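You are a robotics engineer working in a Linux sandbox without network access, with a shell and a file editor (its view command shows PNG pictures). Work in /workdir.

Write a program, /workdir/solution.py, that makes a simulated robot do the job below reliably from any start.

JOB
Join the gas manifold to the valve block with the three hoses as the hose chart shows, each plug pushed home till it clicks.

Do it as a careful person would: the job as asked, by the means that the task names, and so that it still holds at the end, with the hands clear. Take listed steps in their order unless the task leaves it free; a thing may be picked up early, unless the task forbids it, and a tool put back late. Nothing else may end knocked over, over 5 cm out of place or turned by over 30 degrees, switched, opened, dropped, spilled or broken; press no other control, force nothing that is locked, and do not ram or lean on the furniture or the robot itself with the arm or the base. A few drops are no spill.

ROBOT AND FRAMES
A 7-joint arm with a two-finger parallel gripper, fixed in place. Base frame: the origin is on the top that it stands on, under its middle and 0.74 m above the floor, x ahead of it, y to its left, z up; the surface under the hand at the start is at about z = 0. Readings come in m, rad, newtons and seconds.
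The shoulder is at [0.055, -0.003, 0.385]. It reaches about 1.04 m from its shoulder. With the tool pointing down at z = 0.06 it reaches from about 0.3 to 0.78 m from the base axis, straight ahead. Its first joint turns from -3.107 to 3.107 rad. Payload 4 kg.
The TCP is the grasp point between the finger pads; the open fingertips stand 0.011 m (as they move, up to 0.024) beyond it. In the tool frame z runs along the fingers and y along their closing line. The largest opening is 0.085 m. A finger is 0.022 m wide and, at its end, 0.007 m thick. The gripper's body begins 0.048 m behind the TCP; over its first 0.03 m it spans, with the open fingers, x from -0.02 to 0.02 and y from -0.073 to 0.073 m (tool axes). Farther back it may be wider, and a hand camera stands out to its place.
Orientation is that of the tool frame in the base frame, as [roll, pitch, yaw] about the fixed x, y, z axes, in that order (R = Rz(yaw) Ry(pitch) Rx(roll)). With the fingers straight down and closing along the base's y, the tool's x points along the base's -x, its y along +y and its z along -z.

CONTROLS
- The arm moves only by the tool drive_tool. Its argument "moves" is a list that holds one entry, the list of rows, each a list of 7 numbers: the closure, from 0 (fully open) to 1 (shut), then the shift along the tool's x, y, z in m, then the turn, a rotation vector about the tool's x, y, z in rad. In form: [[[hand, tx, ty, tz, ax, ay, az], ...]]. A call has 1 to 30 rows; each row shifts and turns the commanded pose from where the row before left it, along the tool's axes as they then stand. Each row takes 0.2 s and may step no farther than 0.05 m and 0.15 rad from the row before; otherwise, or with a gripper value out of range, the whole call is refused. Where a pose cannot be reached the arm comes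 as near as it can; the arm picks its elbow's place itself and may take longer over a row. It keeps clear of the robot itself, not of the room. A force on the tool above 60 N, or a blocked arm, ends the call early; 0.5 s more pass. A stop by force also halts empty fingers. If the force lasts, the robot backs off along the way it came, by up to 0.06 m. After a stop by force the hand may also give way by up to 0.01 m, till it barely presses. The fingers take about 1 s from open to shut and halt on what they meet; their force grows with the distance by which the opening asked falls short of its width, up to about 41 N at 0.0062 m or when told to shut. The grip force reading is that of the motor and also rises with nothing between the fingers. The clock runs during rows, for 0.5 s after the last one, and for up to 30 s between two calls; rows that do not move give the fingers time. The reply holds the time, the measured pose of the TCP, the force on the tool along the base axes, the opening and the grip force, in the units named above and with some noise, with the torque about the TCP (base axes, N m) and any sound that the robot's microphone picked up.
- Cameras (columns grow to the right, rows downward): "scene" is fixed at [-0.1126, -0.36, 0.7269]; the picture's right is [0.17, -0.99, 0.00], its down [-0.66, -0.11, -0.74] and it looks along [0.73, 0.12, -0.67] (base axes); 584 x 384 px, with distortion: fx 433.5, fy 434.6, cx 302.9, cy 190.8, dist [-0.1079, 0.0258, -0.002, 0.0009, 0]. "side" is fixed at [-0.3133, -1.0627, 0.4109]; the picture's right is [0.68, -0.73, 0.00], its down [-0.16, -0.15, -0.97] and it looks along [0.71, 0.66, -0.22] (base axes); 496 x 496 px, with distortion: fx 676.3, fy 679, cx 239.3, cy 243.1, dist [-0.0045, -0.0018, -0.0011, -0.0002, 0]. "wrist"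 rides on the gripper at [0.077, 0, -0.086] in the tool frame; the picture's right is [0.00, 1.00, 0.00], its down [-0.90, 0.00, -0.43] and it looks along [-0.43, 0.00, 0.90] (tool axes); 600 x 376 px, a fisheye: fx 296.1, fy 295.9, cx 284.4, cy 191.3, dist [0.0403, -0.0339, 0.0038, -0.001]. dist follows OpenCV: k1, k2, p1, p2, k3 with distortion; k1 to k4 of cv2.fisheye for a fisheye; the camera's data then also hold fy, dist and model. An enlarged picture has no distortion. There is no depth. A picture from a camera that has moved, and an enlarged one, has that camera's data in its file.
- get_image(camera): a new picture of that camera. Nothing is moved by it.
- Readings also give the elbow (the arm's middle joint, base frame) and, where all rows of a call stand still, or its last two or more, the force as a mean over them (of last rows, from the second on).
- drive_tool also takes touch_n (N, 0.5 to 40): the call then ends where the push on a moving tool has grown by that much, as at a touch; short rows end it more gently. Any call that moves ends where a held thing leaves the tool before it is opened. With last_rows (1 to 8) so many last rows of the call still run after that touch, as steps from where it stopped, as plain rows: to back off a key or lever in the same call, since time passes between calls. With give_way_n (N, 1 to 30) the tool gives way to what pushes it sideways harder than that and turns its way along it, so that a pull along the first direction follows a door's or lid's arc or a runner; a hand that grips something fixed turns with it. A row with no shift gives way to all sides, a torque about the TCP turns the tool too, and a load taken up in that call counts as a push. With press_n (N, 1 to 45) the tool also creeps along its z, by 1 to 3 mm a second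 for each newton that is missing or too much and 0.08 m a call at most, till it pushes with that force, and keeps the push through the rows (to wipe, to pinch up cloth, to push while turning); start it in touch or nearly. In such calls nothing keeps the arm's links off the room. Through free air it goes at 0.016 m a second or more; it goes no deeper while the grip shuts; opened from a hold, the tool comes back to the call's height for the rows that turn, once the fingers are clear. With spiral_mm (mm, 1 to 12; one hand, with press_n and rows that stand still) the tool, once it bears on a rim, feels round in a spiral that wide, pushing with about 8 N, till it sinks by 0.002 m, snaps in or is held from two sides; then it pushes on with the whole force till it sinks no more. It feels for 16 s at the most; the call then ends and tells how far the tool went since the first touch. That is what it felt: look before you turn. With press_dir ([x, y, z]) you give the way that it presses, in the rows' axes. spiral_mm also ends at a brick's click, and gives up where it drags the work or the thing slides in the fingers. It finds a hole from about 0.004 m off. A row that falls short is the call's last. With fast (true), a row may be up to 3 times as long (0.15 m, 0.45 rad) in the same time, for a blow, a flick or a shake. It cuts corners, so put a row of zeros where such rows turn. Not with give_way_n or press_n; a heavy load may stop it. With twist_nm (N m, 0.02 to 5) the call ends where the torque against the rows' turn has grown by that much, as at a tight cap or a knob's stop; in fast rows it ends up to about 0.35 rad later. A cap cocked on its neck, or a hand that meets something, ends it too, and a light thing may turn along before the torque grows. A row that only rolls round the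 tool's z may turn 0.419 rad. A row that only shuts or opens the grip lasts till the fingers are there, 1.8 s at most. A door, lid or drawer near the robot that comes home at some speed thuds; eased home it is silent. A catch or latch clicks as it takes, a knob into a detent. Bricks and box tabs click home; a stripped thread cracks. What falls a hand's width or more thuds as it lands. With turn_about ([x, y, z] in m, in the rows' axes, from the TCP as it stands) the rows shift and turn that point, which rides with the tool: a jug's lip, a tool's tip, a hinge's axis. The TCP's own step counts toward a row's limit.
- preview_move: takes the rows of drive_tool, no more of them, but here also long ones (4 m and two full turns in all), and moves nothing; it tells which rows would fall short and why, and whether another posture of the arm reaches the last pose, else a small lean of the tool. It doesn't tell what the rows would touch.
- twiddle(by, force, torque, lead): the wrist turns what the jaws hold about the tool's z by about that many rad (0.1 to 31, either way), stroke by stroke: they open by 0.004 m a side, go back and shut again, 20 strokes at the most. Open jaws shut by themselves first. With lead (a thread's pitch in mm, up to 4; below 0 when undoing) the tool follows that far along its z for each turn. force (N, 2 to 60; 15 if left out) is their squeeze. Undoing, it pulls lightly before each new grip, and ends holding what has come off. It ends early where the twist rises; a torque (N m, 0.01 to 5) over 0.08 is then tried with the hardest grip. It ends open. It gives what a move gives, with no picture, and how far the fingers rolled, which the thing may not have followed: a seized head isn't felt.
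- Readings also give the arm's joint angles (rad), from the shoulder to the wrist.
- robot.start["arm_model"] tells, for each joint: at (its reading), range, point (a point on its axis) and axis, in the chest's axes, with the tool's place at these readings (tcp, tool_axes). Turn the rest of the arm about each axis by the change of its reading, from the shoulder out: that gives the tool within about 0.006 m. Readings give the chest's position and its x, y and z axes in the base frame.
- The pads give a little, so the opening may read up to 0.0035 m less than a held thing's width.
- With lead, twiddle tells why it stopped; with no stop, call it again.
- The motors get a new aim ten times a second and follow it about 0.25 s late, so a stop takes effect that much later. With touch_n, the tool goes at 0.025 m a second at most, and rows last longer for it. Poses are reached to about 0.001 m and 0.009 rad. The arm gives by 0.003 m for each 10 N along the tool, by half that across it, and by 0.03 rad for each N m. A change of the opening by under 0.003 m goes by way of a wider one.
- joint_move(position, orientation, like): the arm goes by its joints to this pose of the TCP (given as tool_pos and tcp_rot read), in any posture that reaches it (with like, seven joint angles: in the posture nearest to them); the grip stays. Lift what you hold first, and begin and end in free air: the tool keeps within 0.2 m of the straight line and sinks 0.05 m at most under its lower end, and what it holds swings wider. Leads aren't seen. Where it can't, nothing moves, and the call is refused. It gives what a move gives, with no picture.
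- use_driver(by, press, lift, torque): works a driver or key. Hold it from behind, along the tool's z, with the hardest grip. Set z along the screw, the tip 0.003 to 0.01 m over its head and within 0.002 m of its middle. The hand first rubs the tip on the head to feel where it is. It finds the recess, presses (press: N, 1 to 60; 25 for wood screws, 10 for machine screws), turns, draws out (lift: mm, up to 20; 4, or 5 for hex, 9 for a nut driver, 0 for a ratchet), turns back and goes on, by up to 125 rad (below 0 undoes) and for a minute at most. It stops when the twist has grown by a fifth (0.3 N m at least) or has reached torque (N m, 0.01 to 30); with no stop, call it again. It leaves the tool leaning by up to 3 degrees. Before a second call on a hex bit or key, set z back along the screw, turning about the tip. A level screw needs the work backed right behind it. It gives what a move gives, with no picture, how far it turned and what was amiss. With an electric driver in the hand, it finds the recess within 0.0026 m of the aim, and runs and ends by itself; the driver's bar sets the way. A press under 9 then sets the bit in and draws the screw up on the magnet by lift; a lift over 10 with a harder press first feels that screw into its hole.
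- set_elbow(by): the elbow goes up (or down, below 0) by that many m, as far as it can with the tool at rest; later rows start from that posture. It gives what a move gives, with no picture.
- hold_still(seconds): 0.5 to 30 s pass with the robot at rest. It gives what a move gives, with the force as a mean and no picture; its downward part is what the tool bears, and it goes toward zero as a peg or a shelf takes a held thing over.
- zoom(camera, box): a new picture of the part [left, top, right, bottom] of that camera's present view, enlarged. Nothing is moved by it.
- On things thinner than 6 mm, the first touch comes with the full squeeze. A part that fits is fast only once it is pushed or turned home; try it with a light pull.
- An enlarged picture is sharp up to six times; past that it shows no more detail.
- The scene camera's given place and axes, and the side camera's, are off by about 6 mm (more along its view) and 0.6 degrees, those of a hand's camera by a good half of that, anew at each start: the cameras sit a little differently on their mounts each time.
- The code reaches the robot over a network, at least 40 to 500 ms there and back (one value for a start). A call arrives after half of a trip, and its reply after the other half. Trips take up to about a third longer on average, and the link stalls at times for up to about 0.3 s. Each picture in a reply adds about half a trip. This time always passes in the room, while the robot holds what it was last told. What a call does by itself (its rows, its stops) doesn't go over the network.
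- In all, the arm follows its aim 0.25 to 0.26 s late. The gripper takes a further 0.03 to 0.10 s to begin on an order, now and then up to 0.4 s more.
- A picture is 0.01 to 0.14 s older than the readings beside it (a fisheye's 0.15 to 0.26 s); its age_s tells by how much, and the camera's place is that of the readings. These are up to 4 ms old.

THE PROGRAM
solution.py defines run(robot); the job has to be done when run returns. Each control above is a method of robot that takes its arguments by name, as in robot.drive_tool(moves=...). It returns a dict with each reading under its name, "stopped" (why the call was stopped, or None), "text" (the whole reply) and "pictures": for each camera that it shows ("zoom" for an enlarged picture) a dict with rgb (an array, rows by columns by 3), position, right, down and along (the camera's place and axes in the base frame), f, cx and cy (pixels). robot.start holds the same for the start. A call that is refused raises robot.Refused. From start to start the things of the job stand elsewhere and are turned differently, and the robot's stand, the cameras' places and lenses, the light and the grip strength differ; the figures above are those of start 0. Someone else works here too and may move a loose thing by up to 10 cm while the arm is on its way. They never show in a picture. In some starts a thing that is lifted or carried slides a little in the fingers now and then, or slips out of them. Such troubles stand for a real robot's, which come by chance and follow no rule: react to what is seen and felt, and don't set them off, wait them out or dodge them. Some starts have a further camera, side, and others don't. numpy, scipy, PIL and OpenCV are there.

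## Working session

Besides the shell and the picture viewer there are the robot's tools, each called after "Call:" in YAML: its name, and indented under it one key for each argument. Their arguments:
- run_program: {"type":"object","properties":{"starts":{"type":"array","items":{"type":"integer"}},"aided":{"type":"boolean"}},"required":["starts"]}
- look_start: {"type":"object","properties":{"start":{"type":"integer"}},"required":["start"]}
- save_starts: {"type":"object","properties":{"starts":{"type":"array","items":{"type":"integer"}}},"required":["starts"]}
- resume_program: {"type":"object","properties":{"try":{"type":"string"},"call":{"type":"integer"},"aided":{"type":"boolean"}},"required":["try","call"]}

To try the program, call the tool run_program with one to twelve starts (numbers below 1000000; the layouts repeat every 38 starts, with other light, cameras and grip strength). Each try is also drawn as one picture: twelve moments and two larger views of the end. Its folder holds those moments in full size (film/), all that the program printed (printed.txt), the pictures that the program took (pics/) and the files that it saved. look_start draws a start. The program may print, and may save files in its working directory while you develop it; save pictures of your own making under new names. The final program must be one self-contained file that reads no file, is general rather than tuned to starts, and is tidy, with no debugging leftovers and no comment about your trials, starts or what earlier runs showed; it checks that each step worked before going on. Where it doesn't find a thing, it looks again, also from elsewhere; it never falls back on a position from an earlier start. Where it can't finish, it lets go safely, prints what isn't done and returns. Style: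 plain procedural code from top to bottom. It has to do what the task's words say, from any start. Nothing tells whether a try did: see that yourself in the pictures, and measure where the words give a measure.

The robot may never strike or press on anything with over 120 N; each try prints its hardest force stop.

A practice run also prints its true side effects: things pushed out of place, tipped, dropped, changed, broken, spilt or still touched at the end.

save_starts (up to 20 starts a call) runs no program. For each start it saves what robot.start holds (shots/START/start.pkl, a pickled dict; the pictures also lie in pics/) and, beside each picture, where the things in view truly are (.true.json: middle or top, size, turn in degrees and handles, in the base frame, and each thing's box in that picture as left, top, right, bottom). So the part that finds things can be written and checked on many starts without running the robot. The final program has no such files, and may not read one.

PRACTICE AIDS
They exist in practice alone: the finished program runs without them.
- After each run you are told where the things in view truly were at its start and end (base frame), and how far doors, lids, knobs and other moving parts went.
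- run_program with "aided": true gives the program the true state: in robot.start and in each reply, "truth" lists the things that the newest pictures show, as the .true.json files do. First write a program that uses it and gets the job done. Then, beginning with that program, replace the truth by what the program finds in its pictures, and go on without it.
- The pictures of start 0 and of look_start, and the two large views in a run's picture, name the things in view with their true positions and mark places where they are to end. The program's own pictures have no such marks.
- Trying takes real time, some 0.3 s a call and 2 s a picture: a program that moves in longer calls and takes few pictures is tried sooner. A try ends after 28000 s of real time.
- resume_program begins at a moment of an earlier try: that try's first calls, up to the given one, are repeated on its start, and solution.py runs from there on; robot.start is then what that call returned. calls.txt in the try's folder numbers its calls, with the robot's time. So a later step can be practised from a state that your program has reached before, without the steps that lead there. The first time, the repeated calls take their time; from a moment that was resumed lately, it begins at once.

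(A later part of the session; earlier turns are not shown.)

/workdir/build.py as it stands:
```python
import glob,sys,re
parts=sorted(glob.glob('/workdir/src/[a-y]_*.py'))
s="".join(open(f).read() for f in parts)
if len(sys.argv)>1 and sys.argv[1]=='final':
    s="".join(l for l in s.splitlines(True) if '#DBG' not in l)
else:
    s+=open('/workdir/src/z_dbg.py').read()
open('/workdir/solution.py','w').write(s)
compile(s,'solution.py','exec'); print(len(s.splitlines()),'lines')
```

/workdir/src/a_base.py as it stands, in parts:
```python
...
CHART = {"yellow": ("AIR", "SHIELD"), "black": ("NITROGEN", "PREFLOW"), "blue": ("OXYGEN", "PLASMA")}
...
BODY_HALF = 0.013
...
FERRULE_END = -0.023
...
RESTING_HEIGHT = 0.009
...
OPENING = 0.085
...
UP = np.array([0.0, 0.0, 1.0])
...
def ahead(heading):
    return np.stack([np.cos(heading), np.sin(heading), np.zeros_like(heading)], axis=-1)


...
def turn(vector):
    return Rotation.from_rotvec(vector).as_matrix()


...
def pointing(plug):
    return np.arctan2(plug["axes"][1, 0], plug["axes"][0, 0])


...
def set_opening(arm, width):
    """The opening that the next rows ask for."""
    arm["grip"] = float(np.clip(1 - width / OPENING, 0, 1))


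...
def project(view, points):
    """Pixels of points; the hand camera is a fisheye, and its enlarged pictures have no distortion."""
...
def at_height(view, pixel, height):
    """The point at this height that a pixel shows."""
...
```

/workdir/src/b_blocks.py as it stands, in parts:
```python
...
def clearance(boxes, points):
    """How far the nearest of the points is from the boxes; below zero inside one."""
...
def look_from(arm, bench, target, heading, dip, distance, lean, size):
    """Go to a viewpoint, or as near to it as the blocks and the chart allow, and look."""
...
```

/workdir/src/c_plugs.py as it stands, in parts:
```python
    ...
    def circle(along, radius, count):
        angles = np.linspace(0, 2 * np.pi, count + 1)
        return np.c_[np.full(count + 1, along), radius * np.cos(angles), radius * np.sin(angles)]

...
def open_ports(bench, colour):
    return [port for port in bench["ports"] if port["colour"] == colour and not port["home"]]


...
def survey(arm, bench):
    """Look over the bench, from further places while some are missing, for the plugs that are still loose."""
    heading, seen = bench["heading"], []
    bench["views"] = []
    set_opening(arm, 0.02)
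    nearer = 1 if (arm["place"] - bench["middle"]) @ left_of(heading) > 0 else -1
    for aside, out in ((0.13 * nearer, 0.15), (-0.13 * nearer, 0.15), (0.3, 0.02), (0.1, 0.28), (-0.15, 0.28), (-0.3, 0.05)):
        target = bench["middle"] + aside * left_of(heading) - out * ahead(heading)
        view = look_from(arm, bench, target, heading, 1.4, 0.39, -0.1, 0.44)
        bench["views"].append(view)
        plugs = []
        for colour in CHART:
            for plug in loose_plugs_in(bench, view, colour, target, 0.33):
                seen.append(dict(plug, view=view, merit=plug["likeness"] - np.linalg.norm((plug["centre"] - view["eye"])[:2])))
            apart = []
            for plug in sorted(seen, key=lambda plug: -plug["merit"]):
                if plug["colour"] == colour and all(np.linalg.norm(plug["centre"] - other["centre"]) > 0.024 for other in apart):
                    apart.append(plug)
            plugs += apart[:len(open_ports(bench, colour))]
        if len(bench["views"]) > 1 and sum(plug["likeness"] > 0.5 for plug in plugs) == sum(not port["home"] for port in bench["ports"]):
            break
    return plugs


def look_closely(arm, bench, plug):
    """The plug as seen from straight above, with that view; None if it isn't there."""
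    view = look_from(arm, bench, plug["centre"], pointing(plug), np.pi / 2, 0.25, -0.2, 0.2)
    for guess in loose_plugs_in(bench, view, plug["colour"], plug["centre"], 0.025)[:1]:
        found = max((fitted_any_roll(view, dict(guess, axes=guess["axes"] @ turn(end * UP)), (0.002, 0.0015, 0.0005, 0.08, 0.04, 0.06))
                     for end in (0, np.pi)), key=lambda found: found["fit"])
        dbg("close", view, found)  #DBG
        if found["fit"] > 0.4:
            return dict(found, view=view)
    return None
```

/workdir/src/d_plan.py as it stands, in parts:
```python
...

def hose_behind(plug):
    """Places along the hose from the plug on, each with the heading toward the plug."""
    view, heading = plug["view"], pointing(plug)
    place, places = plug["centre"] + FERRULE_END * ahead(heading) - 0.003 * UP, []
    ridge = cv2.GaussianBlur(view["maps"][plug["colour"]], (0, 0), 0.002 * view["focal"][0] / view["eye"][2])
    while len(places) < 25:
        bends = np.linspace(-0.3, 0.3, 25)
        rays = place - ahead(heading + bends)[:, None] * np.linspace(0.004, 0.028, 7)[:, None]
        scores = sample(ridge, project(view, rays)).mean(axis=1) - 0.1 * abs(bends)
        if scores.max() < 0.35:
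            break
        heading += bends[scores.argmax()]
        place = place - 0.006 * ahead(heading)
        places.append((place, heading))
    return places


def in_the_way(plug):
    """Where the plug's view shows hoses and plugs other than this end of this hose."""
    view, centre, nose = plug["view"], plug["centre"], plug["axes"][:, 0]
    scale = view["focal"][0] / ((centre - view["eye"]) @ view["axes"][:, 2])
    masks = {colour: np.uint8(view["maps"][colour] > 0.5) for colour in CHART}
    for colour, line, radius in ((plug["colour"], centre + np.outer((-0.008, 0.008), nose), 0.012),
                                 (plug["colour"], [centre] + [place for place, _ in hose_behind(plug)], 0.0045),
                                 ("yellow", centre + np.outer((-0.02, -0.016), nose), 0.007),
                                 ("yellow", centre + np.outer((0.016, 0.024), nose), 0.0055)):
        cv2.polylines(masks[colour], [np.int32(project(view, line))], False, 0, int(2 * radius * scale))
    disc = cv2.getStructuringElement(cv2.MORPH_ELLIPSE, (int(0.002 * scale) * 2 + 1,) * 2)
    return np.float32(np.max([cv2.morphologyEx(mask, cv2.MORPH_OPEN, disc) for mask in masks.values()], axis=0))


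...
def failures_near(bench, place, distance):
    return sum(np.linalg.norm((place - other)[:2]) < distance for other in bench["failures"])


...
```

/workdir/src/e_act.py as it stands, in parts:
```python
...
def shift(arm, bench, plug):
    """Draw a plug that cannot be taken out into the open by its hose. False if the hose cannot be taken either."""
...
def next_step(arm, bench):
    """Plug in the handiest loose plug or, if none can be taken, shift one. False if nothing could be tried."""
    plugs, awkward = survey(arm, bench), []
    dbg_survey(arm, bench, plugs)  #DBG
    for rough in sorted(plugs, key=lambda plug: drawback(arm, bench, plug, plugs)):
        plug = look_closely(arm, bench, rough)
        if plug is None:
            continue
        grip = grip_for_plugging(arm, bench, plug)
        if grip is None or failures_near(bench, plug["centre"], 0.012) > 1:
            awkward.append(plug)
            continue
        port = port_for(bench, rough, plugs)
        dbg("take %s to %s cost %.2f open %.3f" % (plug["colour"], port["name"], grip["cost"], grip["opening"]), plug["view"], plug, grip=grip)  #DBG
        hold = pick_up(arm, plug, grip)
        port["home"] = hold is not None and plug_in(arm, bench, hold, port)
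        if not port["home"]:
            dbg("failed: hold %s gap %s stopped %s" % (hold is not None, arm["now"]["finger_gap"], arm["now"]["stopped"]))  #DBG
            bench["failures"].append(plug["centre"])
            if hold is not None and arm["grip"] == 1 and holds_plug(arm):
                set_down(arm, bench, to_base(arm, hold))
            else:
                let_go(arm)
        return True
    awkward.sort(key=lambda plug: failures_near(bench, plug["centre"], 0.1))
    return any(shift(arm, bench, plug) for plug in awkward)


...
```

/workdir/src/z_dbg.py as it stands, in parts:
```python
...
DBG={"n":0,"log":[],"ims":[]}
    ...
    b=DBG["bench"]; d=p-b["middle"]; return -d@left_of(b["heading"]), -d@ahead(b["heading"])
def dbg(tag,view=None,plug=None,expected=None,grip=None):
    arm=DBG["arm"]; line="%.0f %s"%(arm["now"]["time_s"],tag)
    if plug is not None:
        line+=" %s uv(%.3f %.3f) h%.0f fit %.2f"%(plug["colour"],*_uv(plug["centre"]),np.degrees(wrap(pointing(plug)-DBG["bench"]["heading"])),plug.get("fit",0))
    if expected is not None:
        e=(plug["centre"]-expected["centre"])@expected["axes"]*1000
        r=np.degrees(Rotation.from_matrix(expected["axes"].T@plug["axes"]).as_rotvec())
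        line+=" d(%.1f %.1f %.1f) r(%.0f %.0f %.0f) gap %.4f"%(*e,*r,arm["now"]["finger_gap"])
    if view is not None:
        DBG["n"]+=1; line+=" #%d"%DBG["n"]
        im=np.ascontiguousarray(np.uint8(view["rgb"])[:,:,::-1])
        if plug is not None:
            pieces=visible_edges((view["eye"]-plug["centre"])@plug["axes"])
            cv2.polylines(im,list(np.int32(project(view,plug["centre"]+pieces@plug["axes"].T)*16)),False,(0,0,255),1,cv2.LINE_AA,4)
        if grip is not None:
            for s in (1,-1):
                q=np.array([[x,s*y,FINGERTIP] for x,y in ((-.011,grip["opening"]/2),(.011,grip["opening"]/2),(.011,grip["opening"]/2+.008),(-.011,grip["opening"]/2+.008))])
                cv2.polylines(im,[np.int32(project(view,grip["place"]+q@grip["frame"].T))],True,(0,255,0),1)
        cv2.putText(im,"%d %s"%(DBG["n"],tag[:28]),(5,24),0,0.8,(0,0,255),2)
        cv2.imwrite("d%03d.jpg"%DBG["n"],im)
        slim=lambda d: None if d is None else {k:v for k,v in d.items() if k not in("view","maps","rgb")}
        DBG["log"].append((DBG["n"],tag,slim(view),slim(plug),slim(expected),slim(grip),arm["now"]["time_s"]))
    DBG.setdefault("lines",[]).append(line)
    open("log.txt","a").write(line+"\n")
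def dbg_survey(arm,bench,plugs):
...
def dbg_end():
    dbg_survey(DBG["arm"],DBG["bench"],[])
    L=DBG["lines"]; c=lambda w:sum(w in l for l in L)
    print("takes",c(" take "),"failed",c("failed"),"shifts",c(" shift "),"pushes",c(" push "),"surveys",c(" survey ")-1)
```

View /workdir/v/a.png

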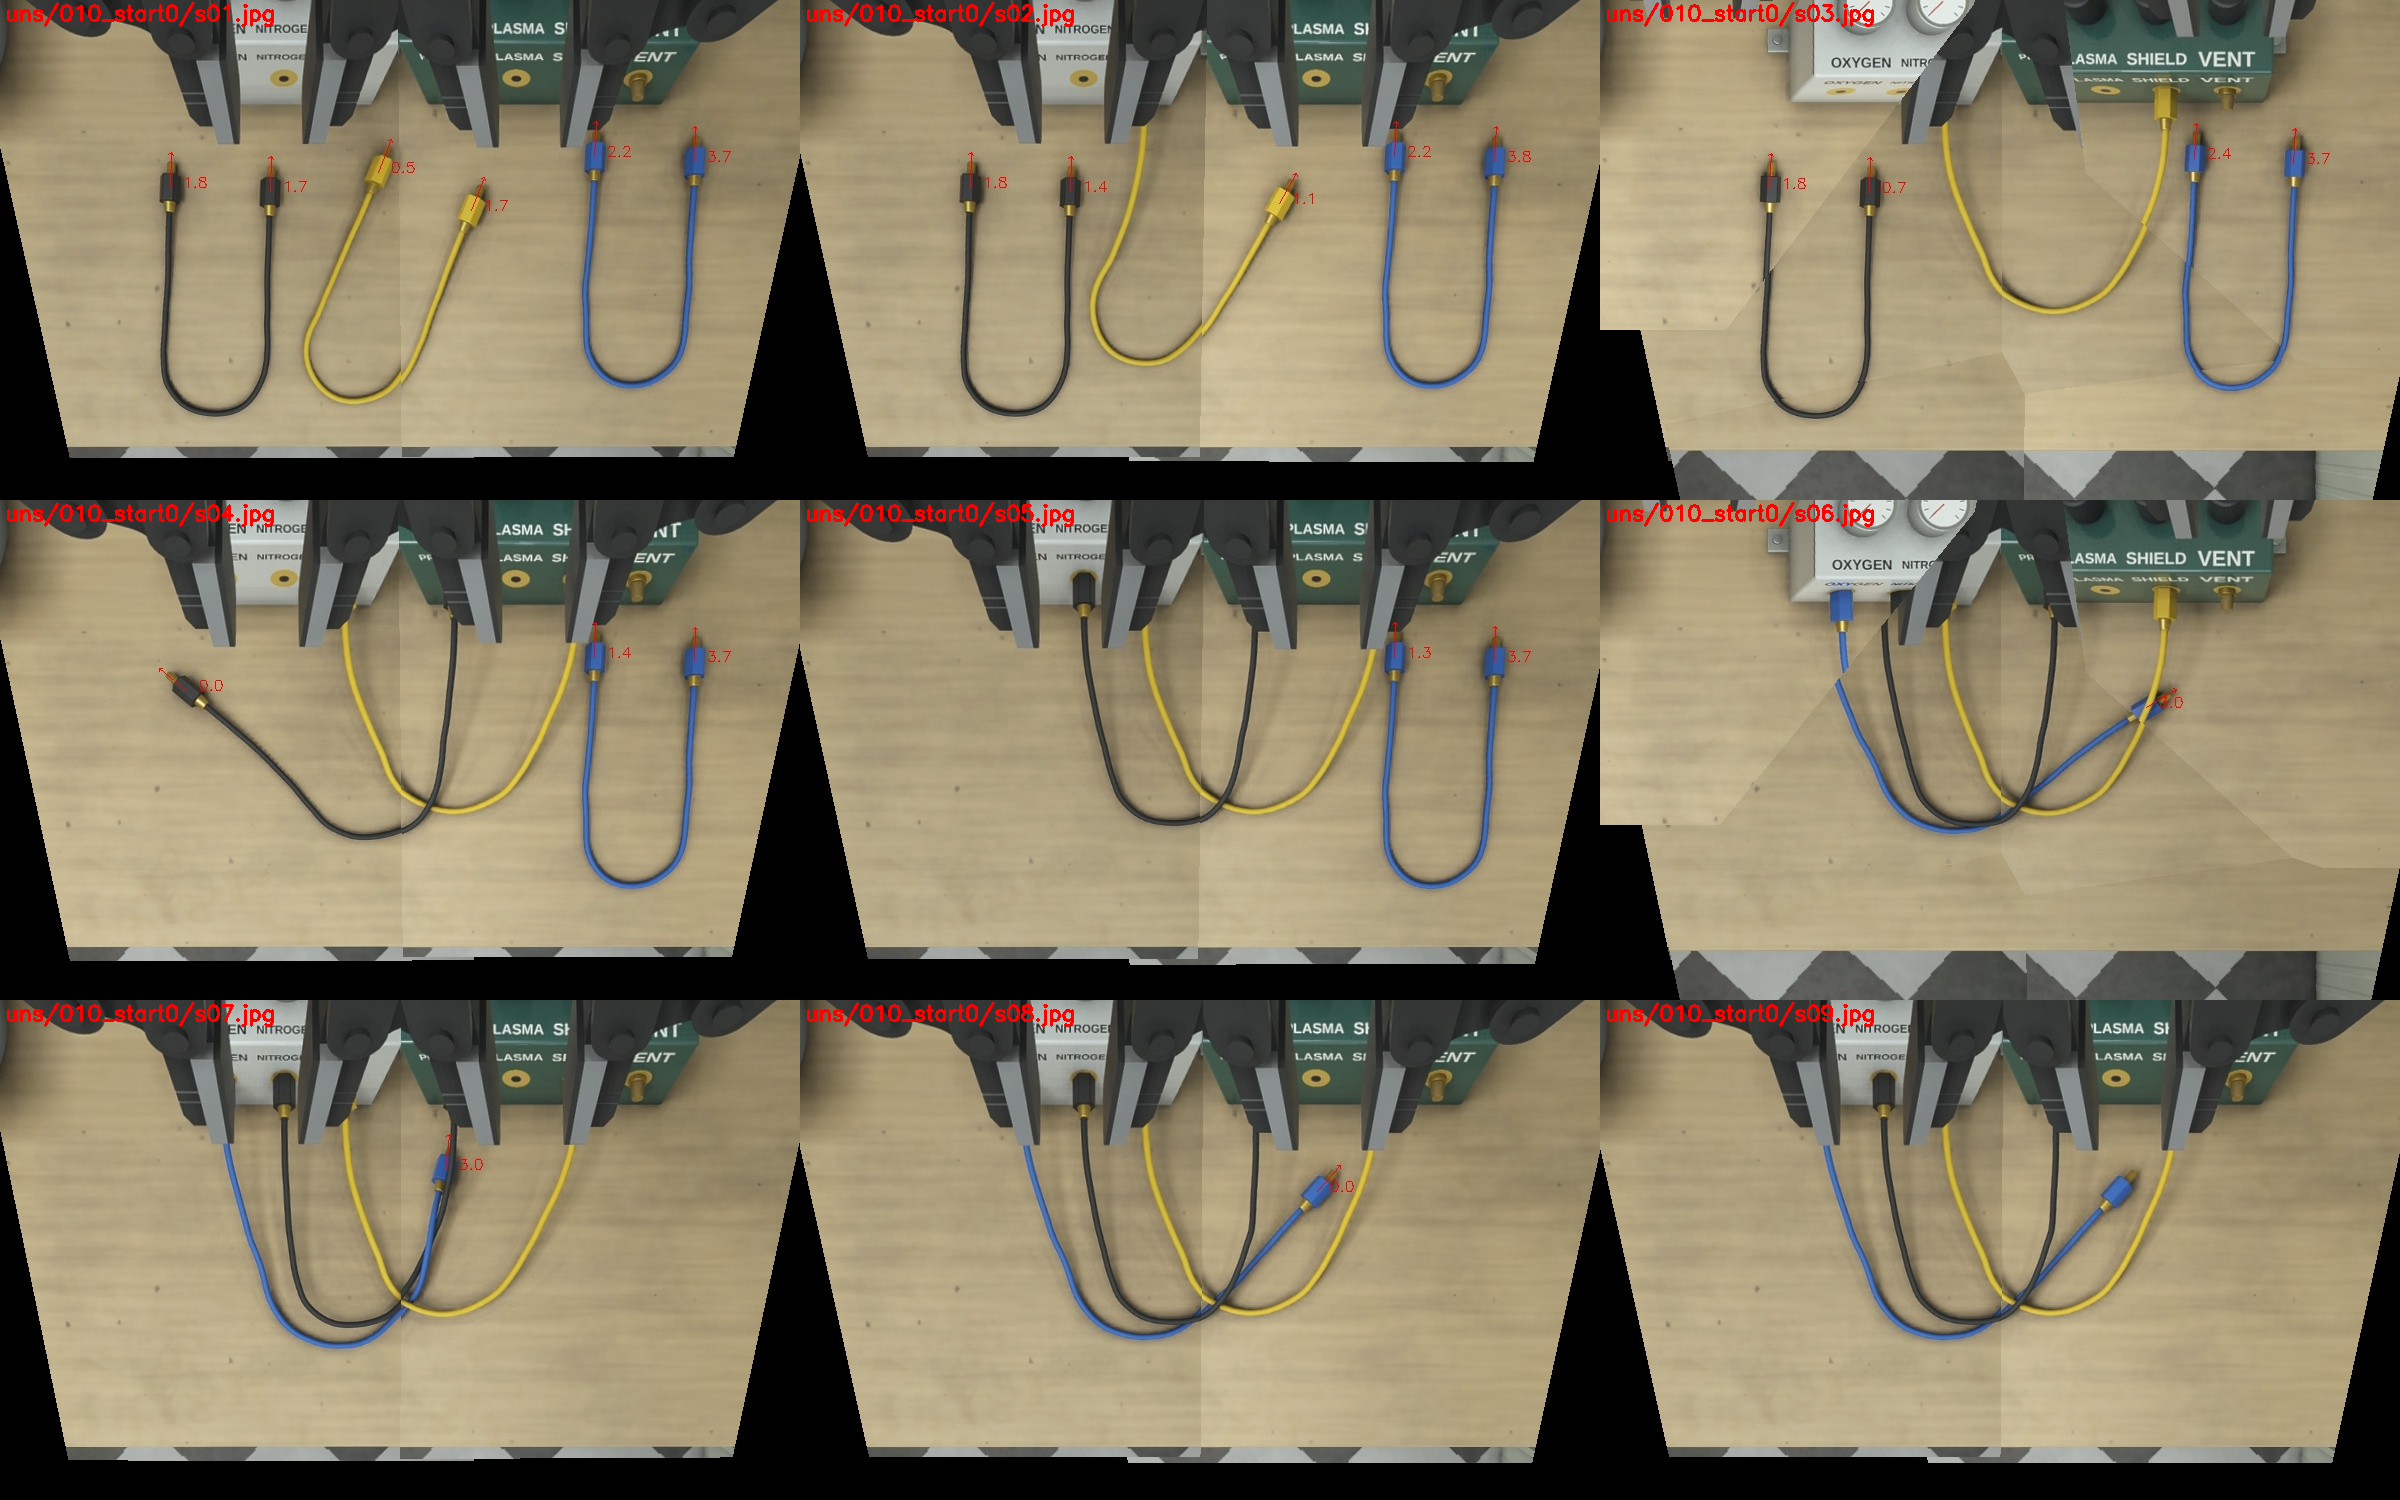

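View /workdir/v/b.png

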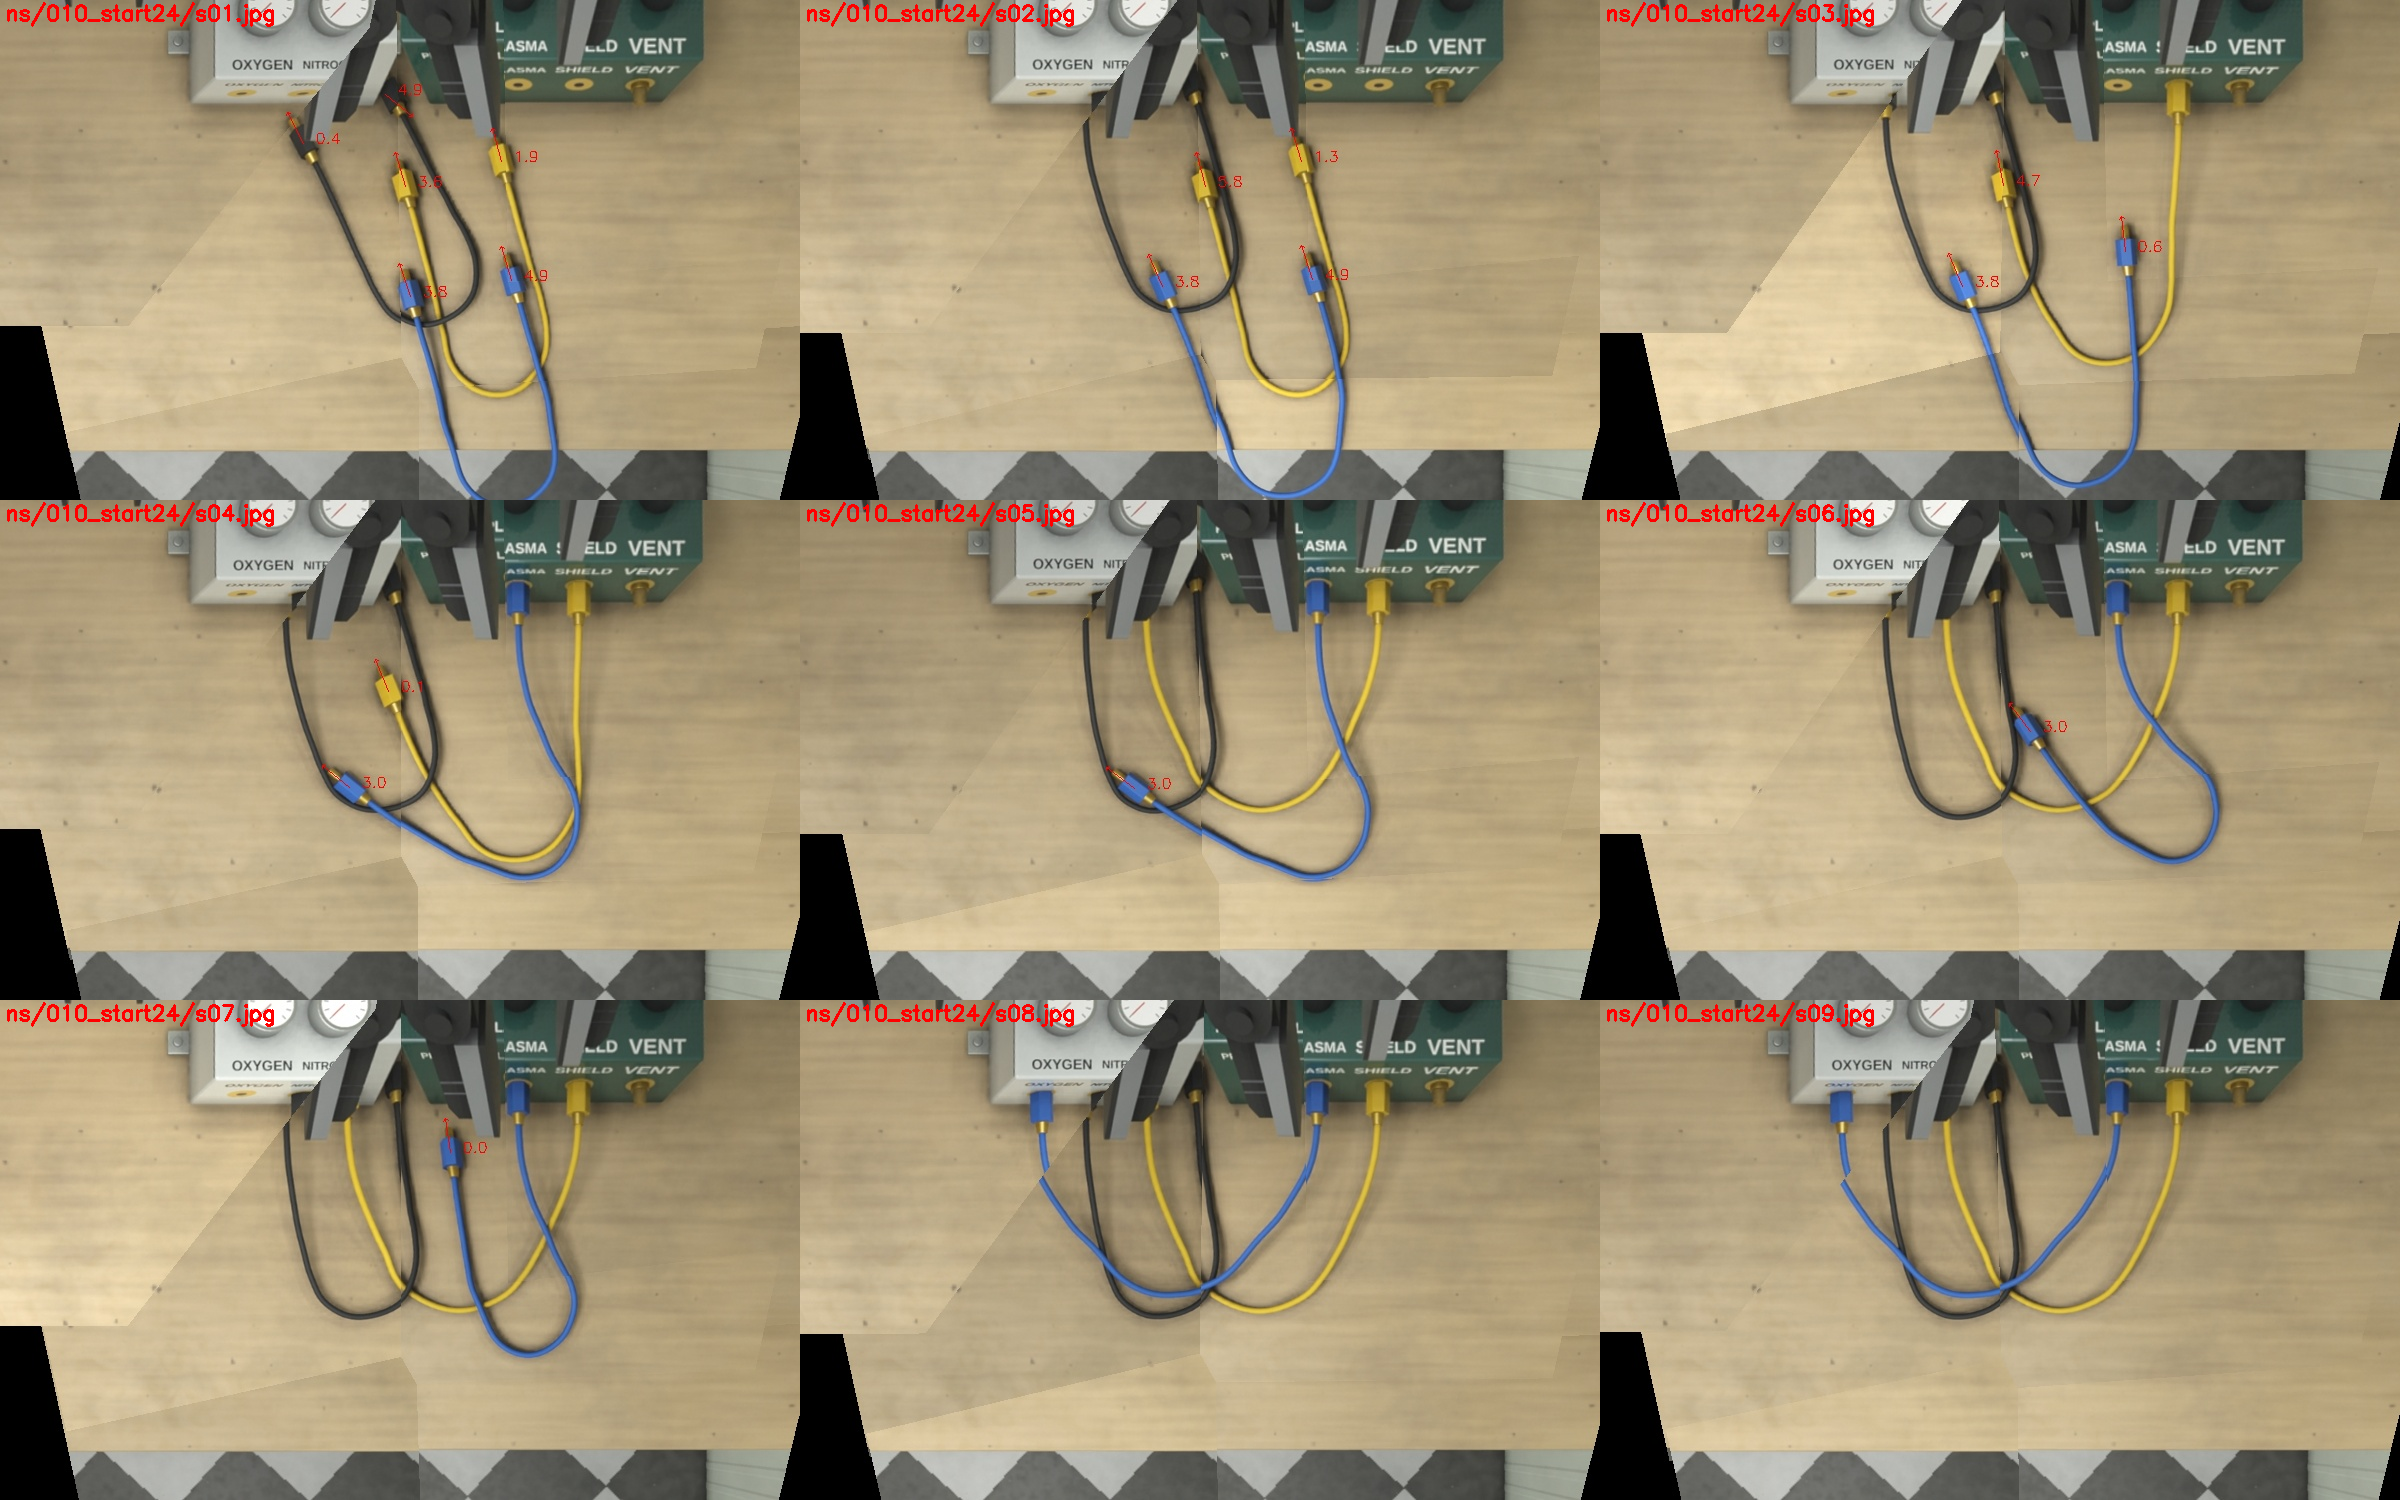

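```bash
cd /workdir && ls -l --time-style=full-iso runs/010_start*/log.txt runs/010_start*/s01.jpg runs/010_start*/film.png | awk '{print $7,$9}'; grep -h -E "hand|push|shift|fail" runs/010_start{13,24,26}/log.txt | cut -c1-110; python3 - <<'EOF'
s=open('src/c_plugs.py').read()
s=s.replace('''    set_opening(arm, 0.02)
    nearer''','''    set_opening(arm, OPENING)
    nearer''')
s=s.replace('''((0.13 * nearer, 0.15), (-0.13 * nearer, 0.15), (0.3, 0.02), (0.1, 0.28), (-0.15, 0.28), (-0.3, 0.05)):''','''((0.13 * nearer, 0.14), (-0.13 * nearer, 0.14), (0, 0.06), (0.3, 0.02), (0, 0.3), (-0.3, 0.05)):''')
s=s.replace('look_from(arm, bench, target, heading, 1.4, 0.39, -0.1, 0.44)','look_from(arm, bench, target, heading, 1.52, 0.38, -0.3, 0.47)')
a=s.index('def look_closely')
s=s[:a]+'''def look_down(arm, bench, plug):
    set_opening(arm, OPENING)
    return look_from(arm, bench, plug["centre"] - 0.02 * plug["axes"][:, 0], pointing(plug), np.pi / 2 + 0.08, 0.25, -0.3, 0.22)


'''+s[a:].replace('view = look_from(arm, bench, plug["centre"], pointing(plug), np.pi / 2, 0.25, -0.2, 0.2)','view = look_down(arm, bench, plug)')
d=open('src/d_plan.py').read()
a=d.index('def hose_behind'); b=d.index('def in_the_way'); hose=d[a:b]; d=d[:a]+d[b:]
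hose=hose.replace('def hose_behind(plug):','def hose_behind(plug, length=0.15):').replace('while len(places) < 25:','while 0.006 * len(places) < length:')
s+=hose+'''def hidden_end(arm, bench, colour, plugs):
    """Follow a hose from its known end to where it goes out of sight; a stand-in for the plug that must be there."""
    known = [plug for plug in plugs if plug["colour"] == colour]
    known += [{"colour": colour, "centre": port["place"] - BODY_HALF * ahead(port["heading"]), "axes": turn(port["heading"] * UP)}
              for port in bench["ports"] if port["colour"] == colour and port["home"]]
    if len(known) != 1:
        return None
    set_opening(arm, OPENING)
    target = (bench["middle"] + known[0]["centre"] * [1, 1, 0]) / 2 - 0.13 * ahead(bench["heading"])
    view = look_from(arm, bench, target, bench["heading"], np.pi / 2, 0.46, -0.4, 0.7)
    ferrule = at_height(view, project(view, known[0]["centre"] + FERRULE_END * known[0]["axes"][:, 0]), RESTING_HEIGHT)
    course = hose_behind(dict(known[0], centre=ferrule - FERRULE_END * known[0]["axes"][:, 0], view=view), 0.45)
    course = list(itertools.takewhile(lambda entry: clearance(bench["boxes"], entry[0][None]) > 0.01, course[10:]))
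    dbg("course %d" % len(course), view, course=course)  #DBG
    if len(course) < 12:
        return None
    place, heading = course[-3]
    stand_in = {"colour": colour, "centre": place + FERRULE_END * ahead(heading), "axes": turn((heading + np.pi) * UP)}
    return dict(stand_in, view=look_down(arm, bench, stand_in))


'''
open('src/c_plugs.py','w').write(s); open('src/d_plan.py','w').write(d)
e=open('src/e_act.py').read()
e=e.replace('''    awkward.sort(key=lambda plug: failures_near(bench, plug["centre"], 0.1))
    return any(shift(arm, bench, plug) for plug in awkward)
''','''    if any(shift(arm, bench, plug) for plug in sorted(awkward, key=lambda plug: failures_near(bench, plug["centre"], 0.1))):
        return True
    for colour in CHART:
        stand_in = hidden_end(arm, bench, colour, awkward) if open_ports(bench, colour) else None
        if stand_in and shift(arm, bench, stand_in):
            return True
    return False
''')
open('src/e_act.py','w').write(e)
z=open('src/z_dbg.py').read()
z=z.replace("expected=None,grip=None):","expected=None,grip=None,course=None):").replace('''        if grip is not None:''','''        for p,_ in course or []: cv2.circle(im,tuple(np.int32(project(view,p)).tolist()),2,(0,255,0),-1)
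        if grip is not None:''')
z=z.replace('''    dbg_survey(DBG["arm"],DBG["bench"],[])\n''','').replace('c(" survey ")-1','c(" survey ")')
open('src/z_dbg.py','w').write(z)
EOF
python3 build.py
```

```text
00:00:00.000000000 runs/010_start0/film.png
20:24:43.948724935 runs/010_start0/log.txt
20:11:12.119429680 runs/010_start0/s01.jpg
00:00:00.000000000 runs/010_start13/film.png
20:23:48.306881637 runs/010_start13/log.txt
20:11:13.957467555 runs/010_start13/s01.jpg
00:00:00.000000000 runs/010_start24/film.png
20:26:40.687332333 runs/010_start24/log.txt
20:11:23.083732353 runs/010_start24/s01.jpg
00:00:00.000000000 runs/010_start26/film.png
20:23:04.678720912 runs/010_start26/log.txt
20:11:08.599245792 runs/010_start26/s01.jpg
72 hand yellow uv(-0.063 0.059) h-1 fit 0.65 d(0.6 0.3 0.3) r(-0 1 -1) gap 0.0209 #4
85 push AIR clicked True left -0.2: stopped in row 5: it sank and bears again, or is held from two sides; the 
134 hand yellow uv(0.173 0.059) h0 fit 0.66 d(0.1 0.3 1.0) r(0 1 0) gap 0.0207 #8
143 push SHIELD clicked True left -0.7: stopped in row 5: it sank and bears again, or is held from two sides; 
194 hand black uv(0.062 0.056) h0 fit 0.64 d(0.1 0.8 0.8) r(-1 -0 0) gap 0.0206 #12
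203 push PREFLOW clicked True left -1.1: stopped in row 5: it sank and bears again, or is held from two sides;
252 hand black uv(-0.119 0.054) h1 fit 0.64 d(1.2 0.5 -0.3) r(-1 -1 1) gap 0.0207 #16
263 push NITROGEN clicked True left 0.1: stopped in row 5: it sank and bears again, or is held from two sides;
320 hand blue uv(-0.176 0.058) h-0 fit 0.68 d(0.4 0.6 0.5) r(-3 -0 -0) gap 0.0206 #20
330 push OXYGEN clicked True left -0.8: stopped in row 5: it sank and bears again, or is held from two sides; 
347 shift cost 0.59 blue uv(0.077 0.081) h-19 fit 0.67 #22
426 hand blue uv(0.119 0.058) h-1 fit 0.65 d(0.5 0.6 0.9) r(6 -2 -0) gap 0.0203 #26
436 push PLASMA clicked True left -1.1: stopped in row 5: it sank and bears again, or is held from two sides; 
69 hand black uv(-0.117 0.057) h-0 fit 0.66 d(1.3 -0.6 -0.6) r(1 -2 0) gap 0.0208 #4
79 push NITROGEN clicked True left 0.1: stopped in row 5: it sank and bears again, or is held from two sides; 
130 hand yellow uv(0.173 0.058) h-0 fit 0.66 d(-0.8 -1.0 1.7) r(-0 1 -0) gap 0.0209 #8
140 push SHIELD clicked True left -0.7: stopped in row 5: it sank and bears again, or is held from two sides; 
193 hand blue uv(0.120 0.056) h-0 fit 0.68 d(0.3 -0.8 0.7) r(0 -0 -0) gap 0.0207 #12
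204 push PLASMA clicked True left -0.5: stopped in row 5: it sank and bears again, or is held from two sides; 
256 hand yellow uv(-0.061 0.058) h0 fit 0.64 d(0.3 -1.1 0.2) r(0 0 0) gap 0.0209 #16
266 push AIR clicked True left -0.4: stopped in row 5: it sank and bears again, or is held from two sides; the
295 shift cost 0.23 blue uv(-0.066 0.186) h53 fit 0.70 #18
348 shift cost 0.06 blue uv(0.030 0.130) h33 fit 0.68 #20
436 hand blue uv(-0.175 0.062) h0 fit 0.67 d(-0.6 -0.6 0.3) r(1 0 0) gap 0.0206 #24
448 push OXYGEN clicked True left 0.1: stopped in row 5: it sank and bears again, or is held from two sides; t
60 hand yellow uv(-0.061 0.060) h0 fit 0.66 d(-0.2 -1.5 0.4) r(1 1 0) gap 0.0205 #4
68 push AIR clicked True left -1.3: stopped in row 5: it sank and bears again, or is held from two sides; the 
108 hand black uv(-0.114 0.058) h0 fit 0.67 d(0.8 -1.3 -0.1) r(6 -4 0) gap 0.0206 #8
120 push NITROGEN clicked True left -1.5: stopped in row 5: it sank and bears again, or is held from two sides
162 hand yellow uv(0.171 0.058) h0 fit 0.67 d(-0.3 -0.9 0.2) r(1 1 0) gap 0.0210 #12
174 push SHIELD clicked True left -0.7: stopped in row 5: it sank and bears again, or is held from two sides; 
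226 hand blue uv(-0.174 0.059) h0 fit 0.68 d(-0.1 -1.3 0.7) r(2 0 0) gap 0.0209 #16
237 push OXYGEN clicked True left -1.9: stopped in row 5: it sank and bears again, or is held from two sides; 
278 hand blue uv(0.120 0.059) h-0 fit 0.69 d(-0.9 -1.3 1.0) r(1 -0 -0) gap 0.0209 #20
289 push PLASMA clicked True left -1.3: stopped in row 5: it sank and bears again, or is held from two sides; 
304 shift cost 0.28 black uv(-0.146 0.047) h45 fit 0.70 #22
382 hand black uv(0.061 0.058) h1 fit 0.62 d(-0.6 -1.1 1.6) r(1 -1 0) gap 0.0207 #26
392 push PREFLOW clicked True left -2.3: stopped in row 5: it sank and bears again, or is held from two sides;
1138 lines
```

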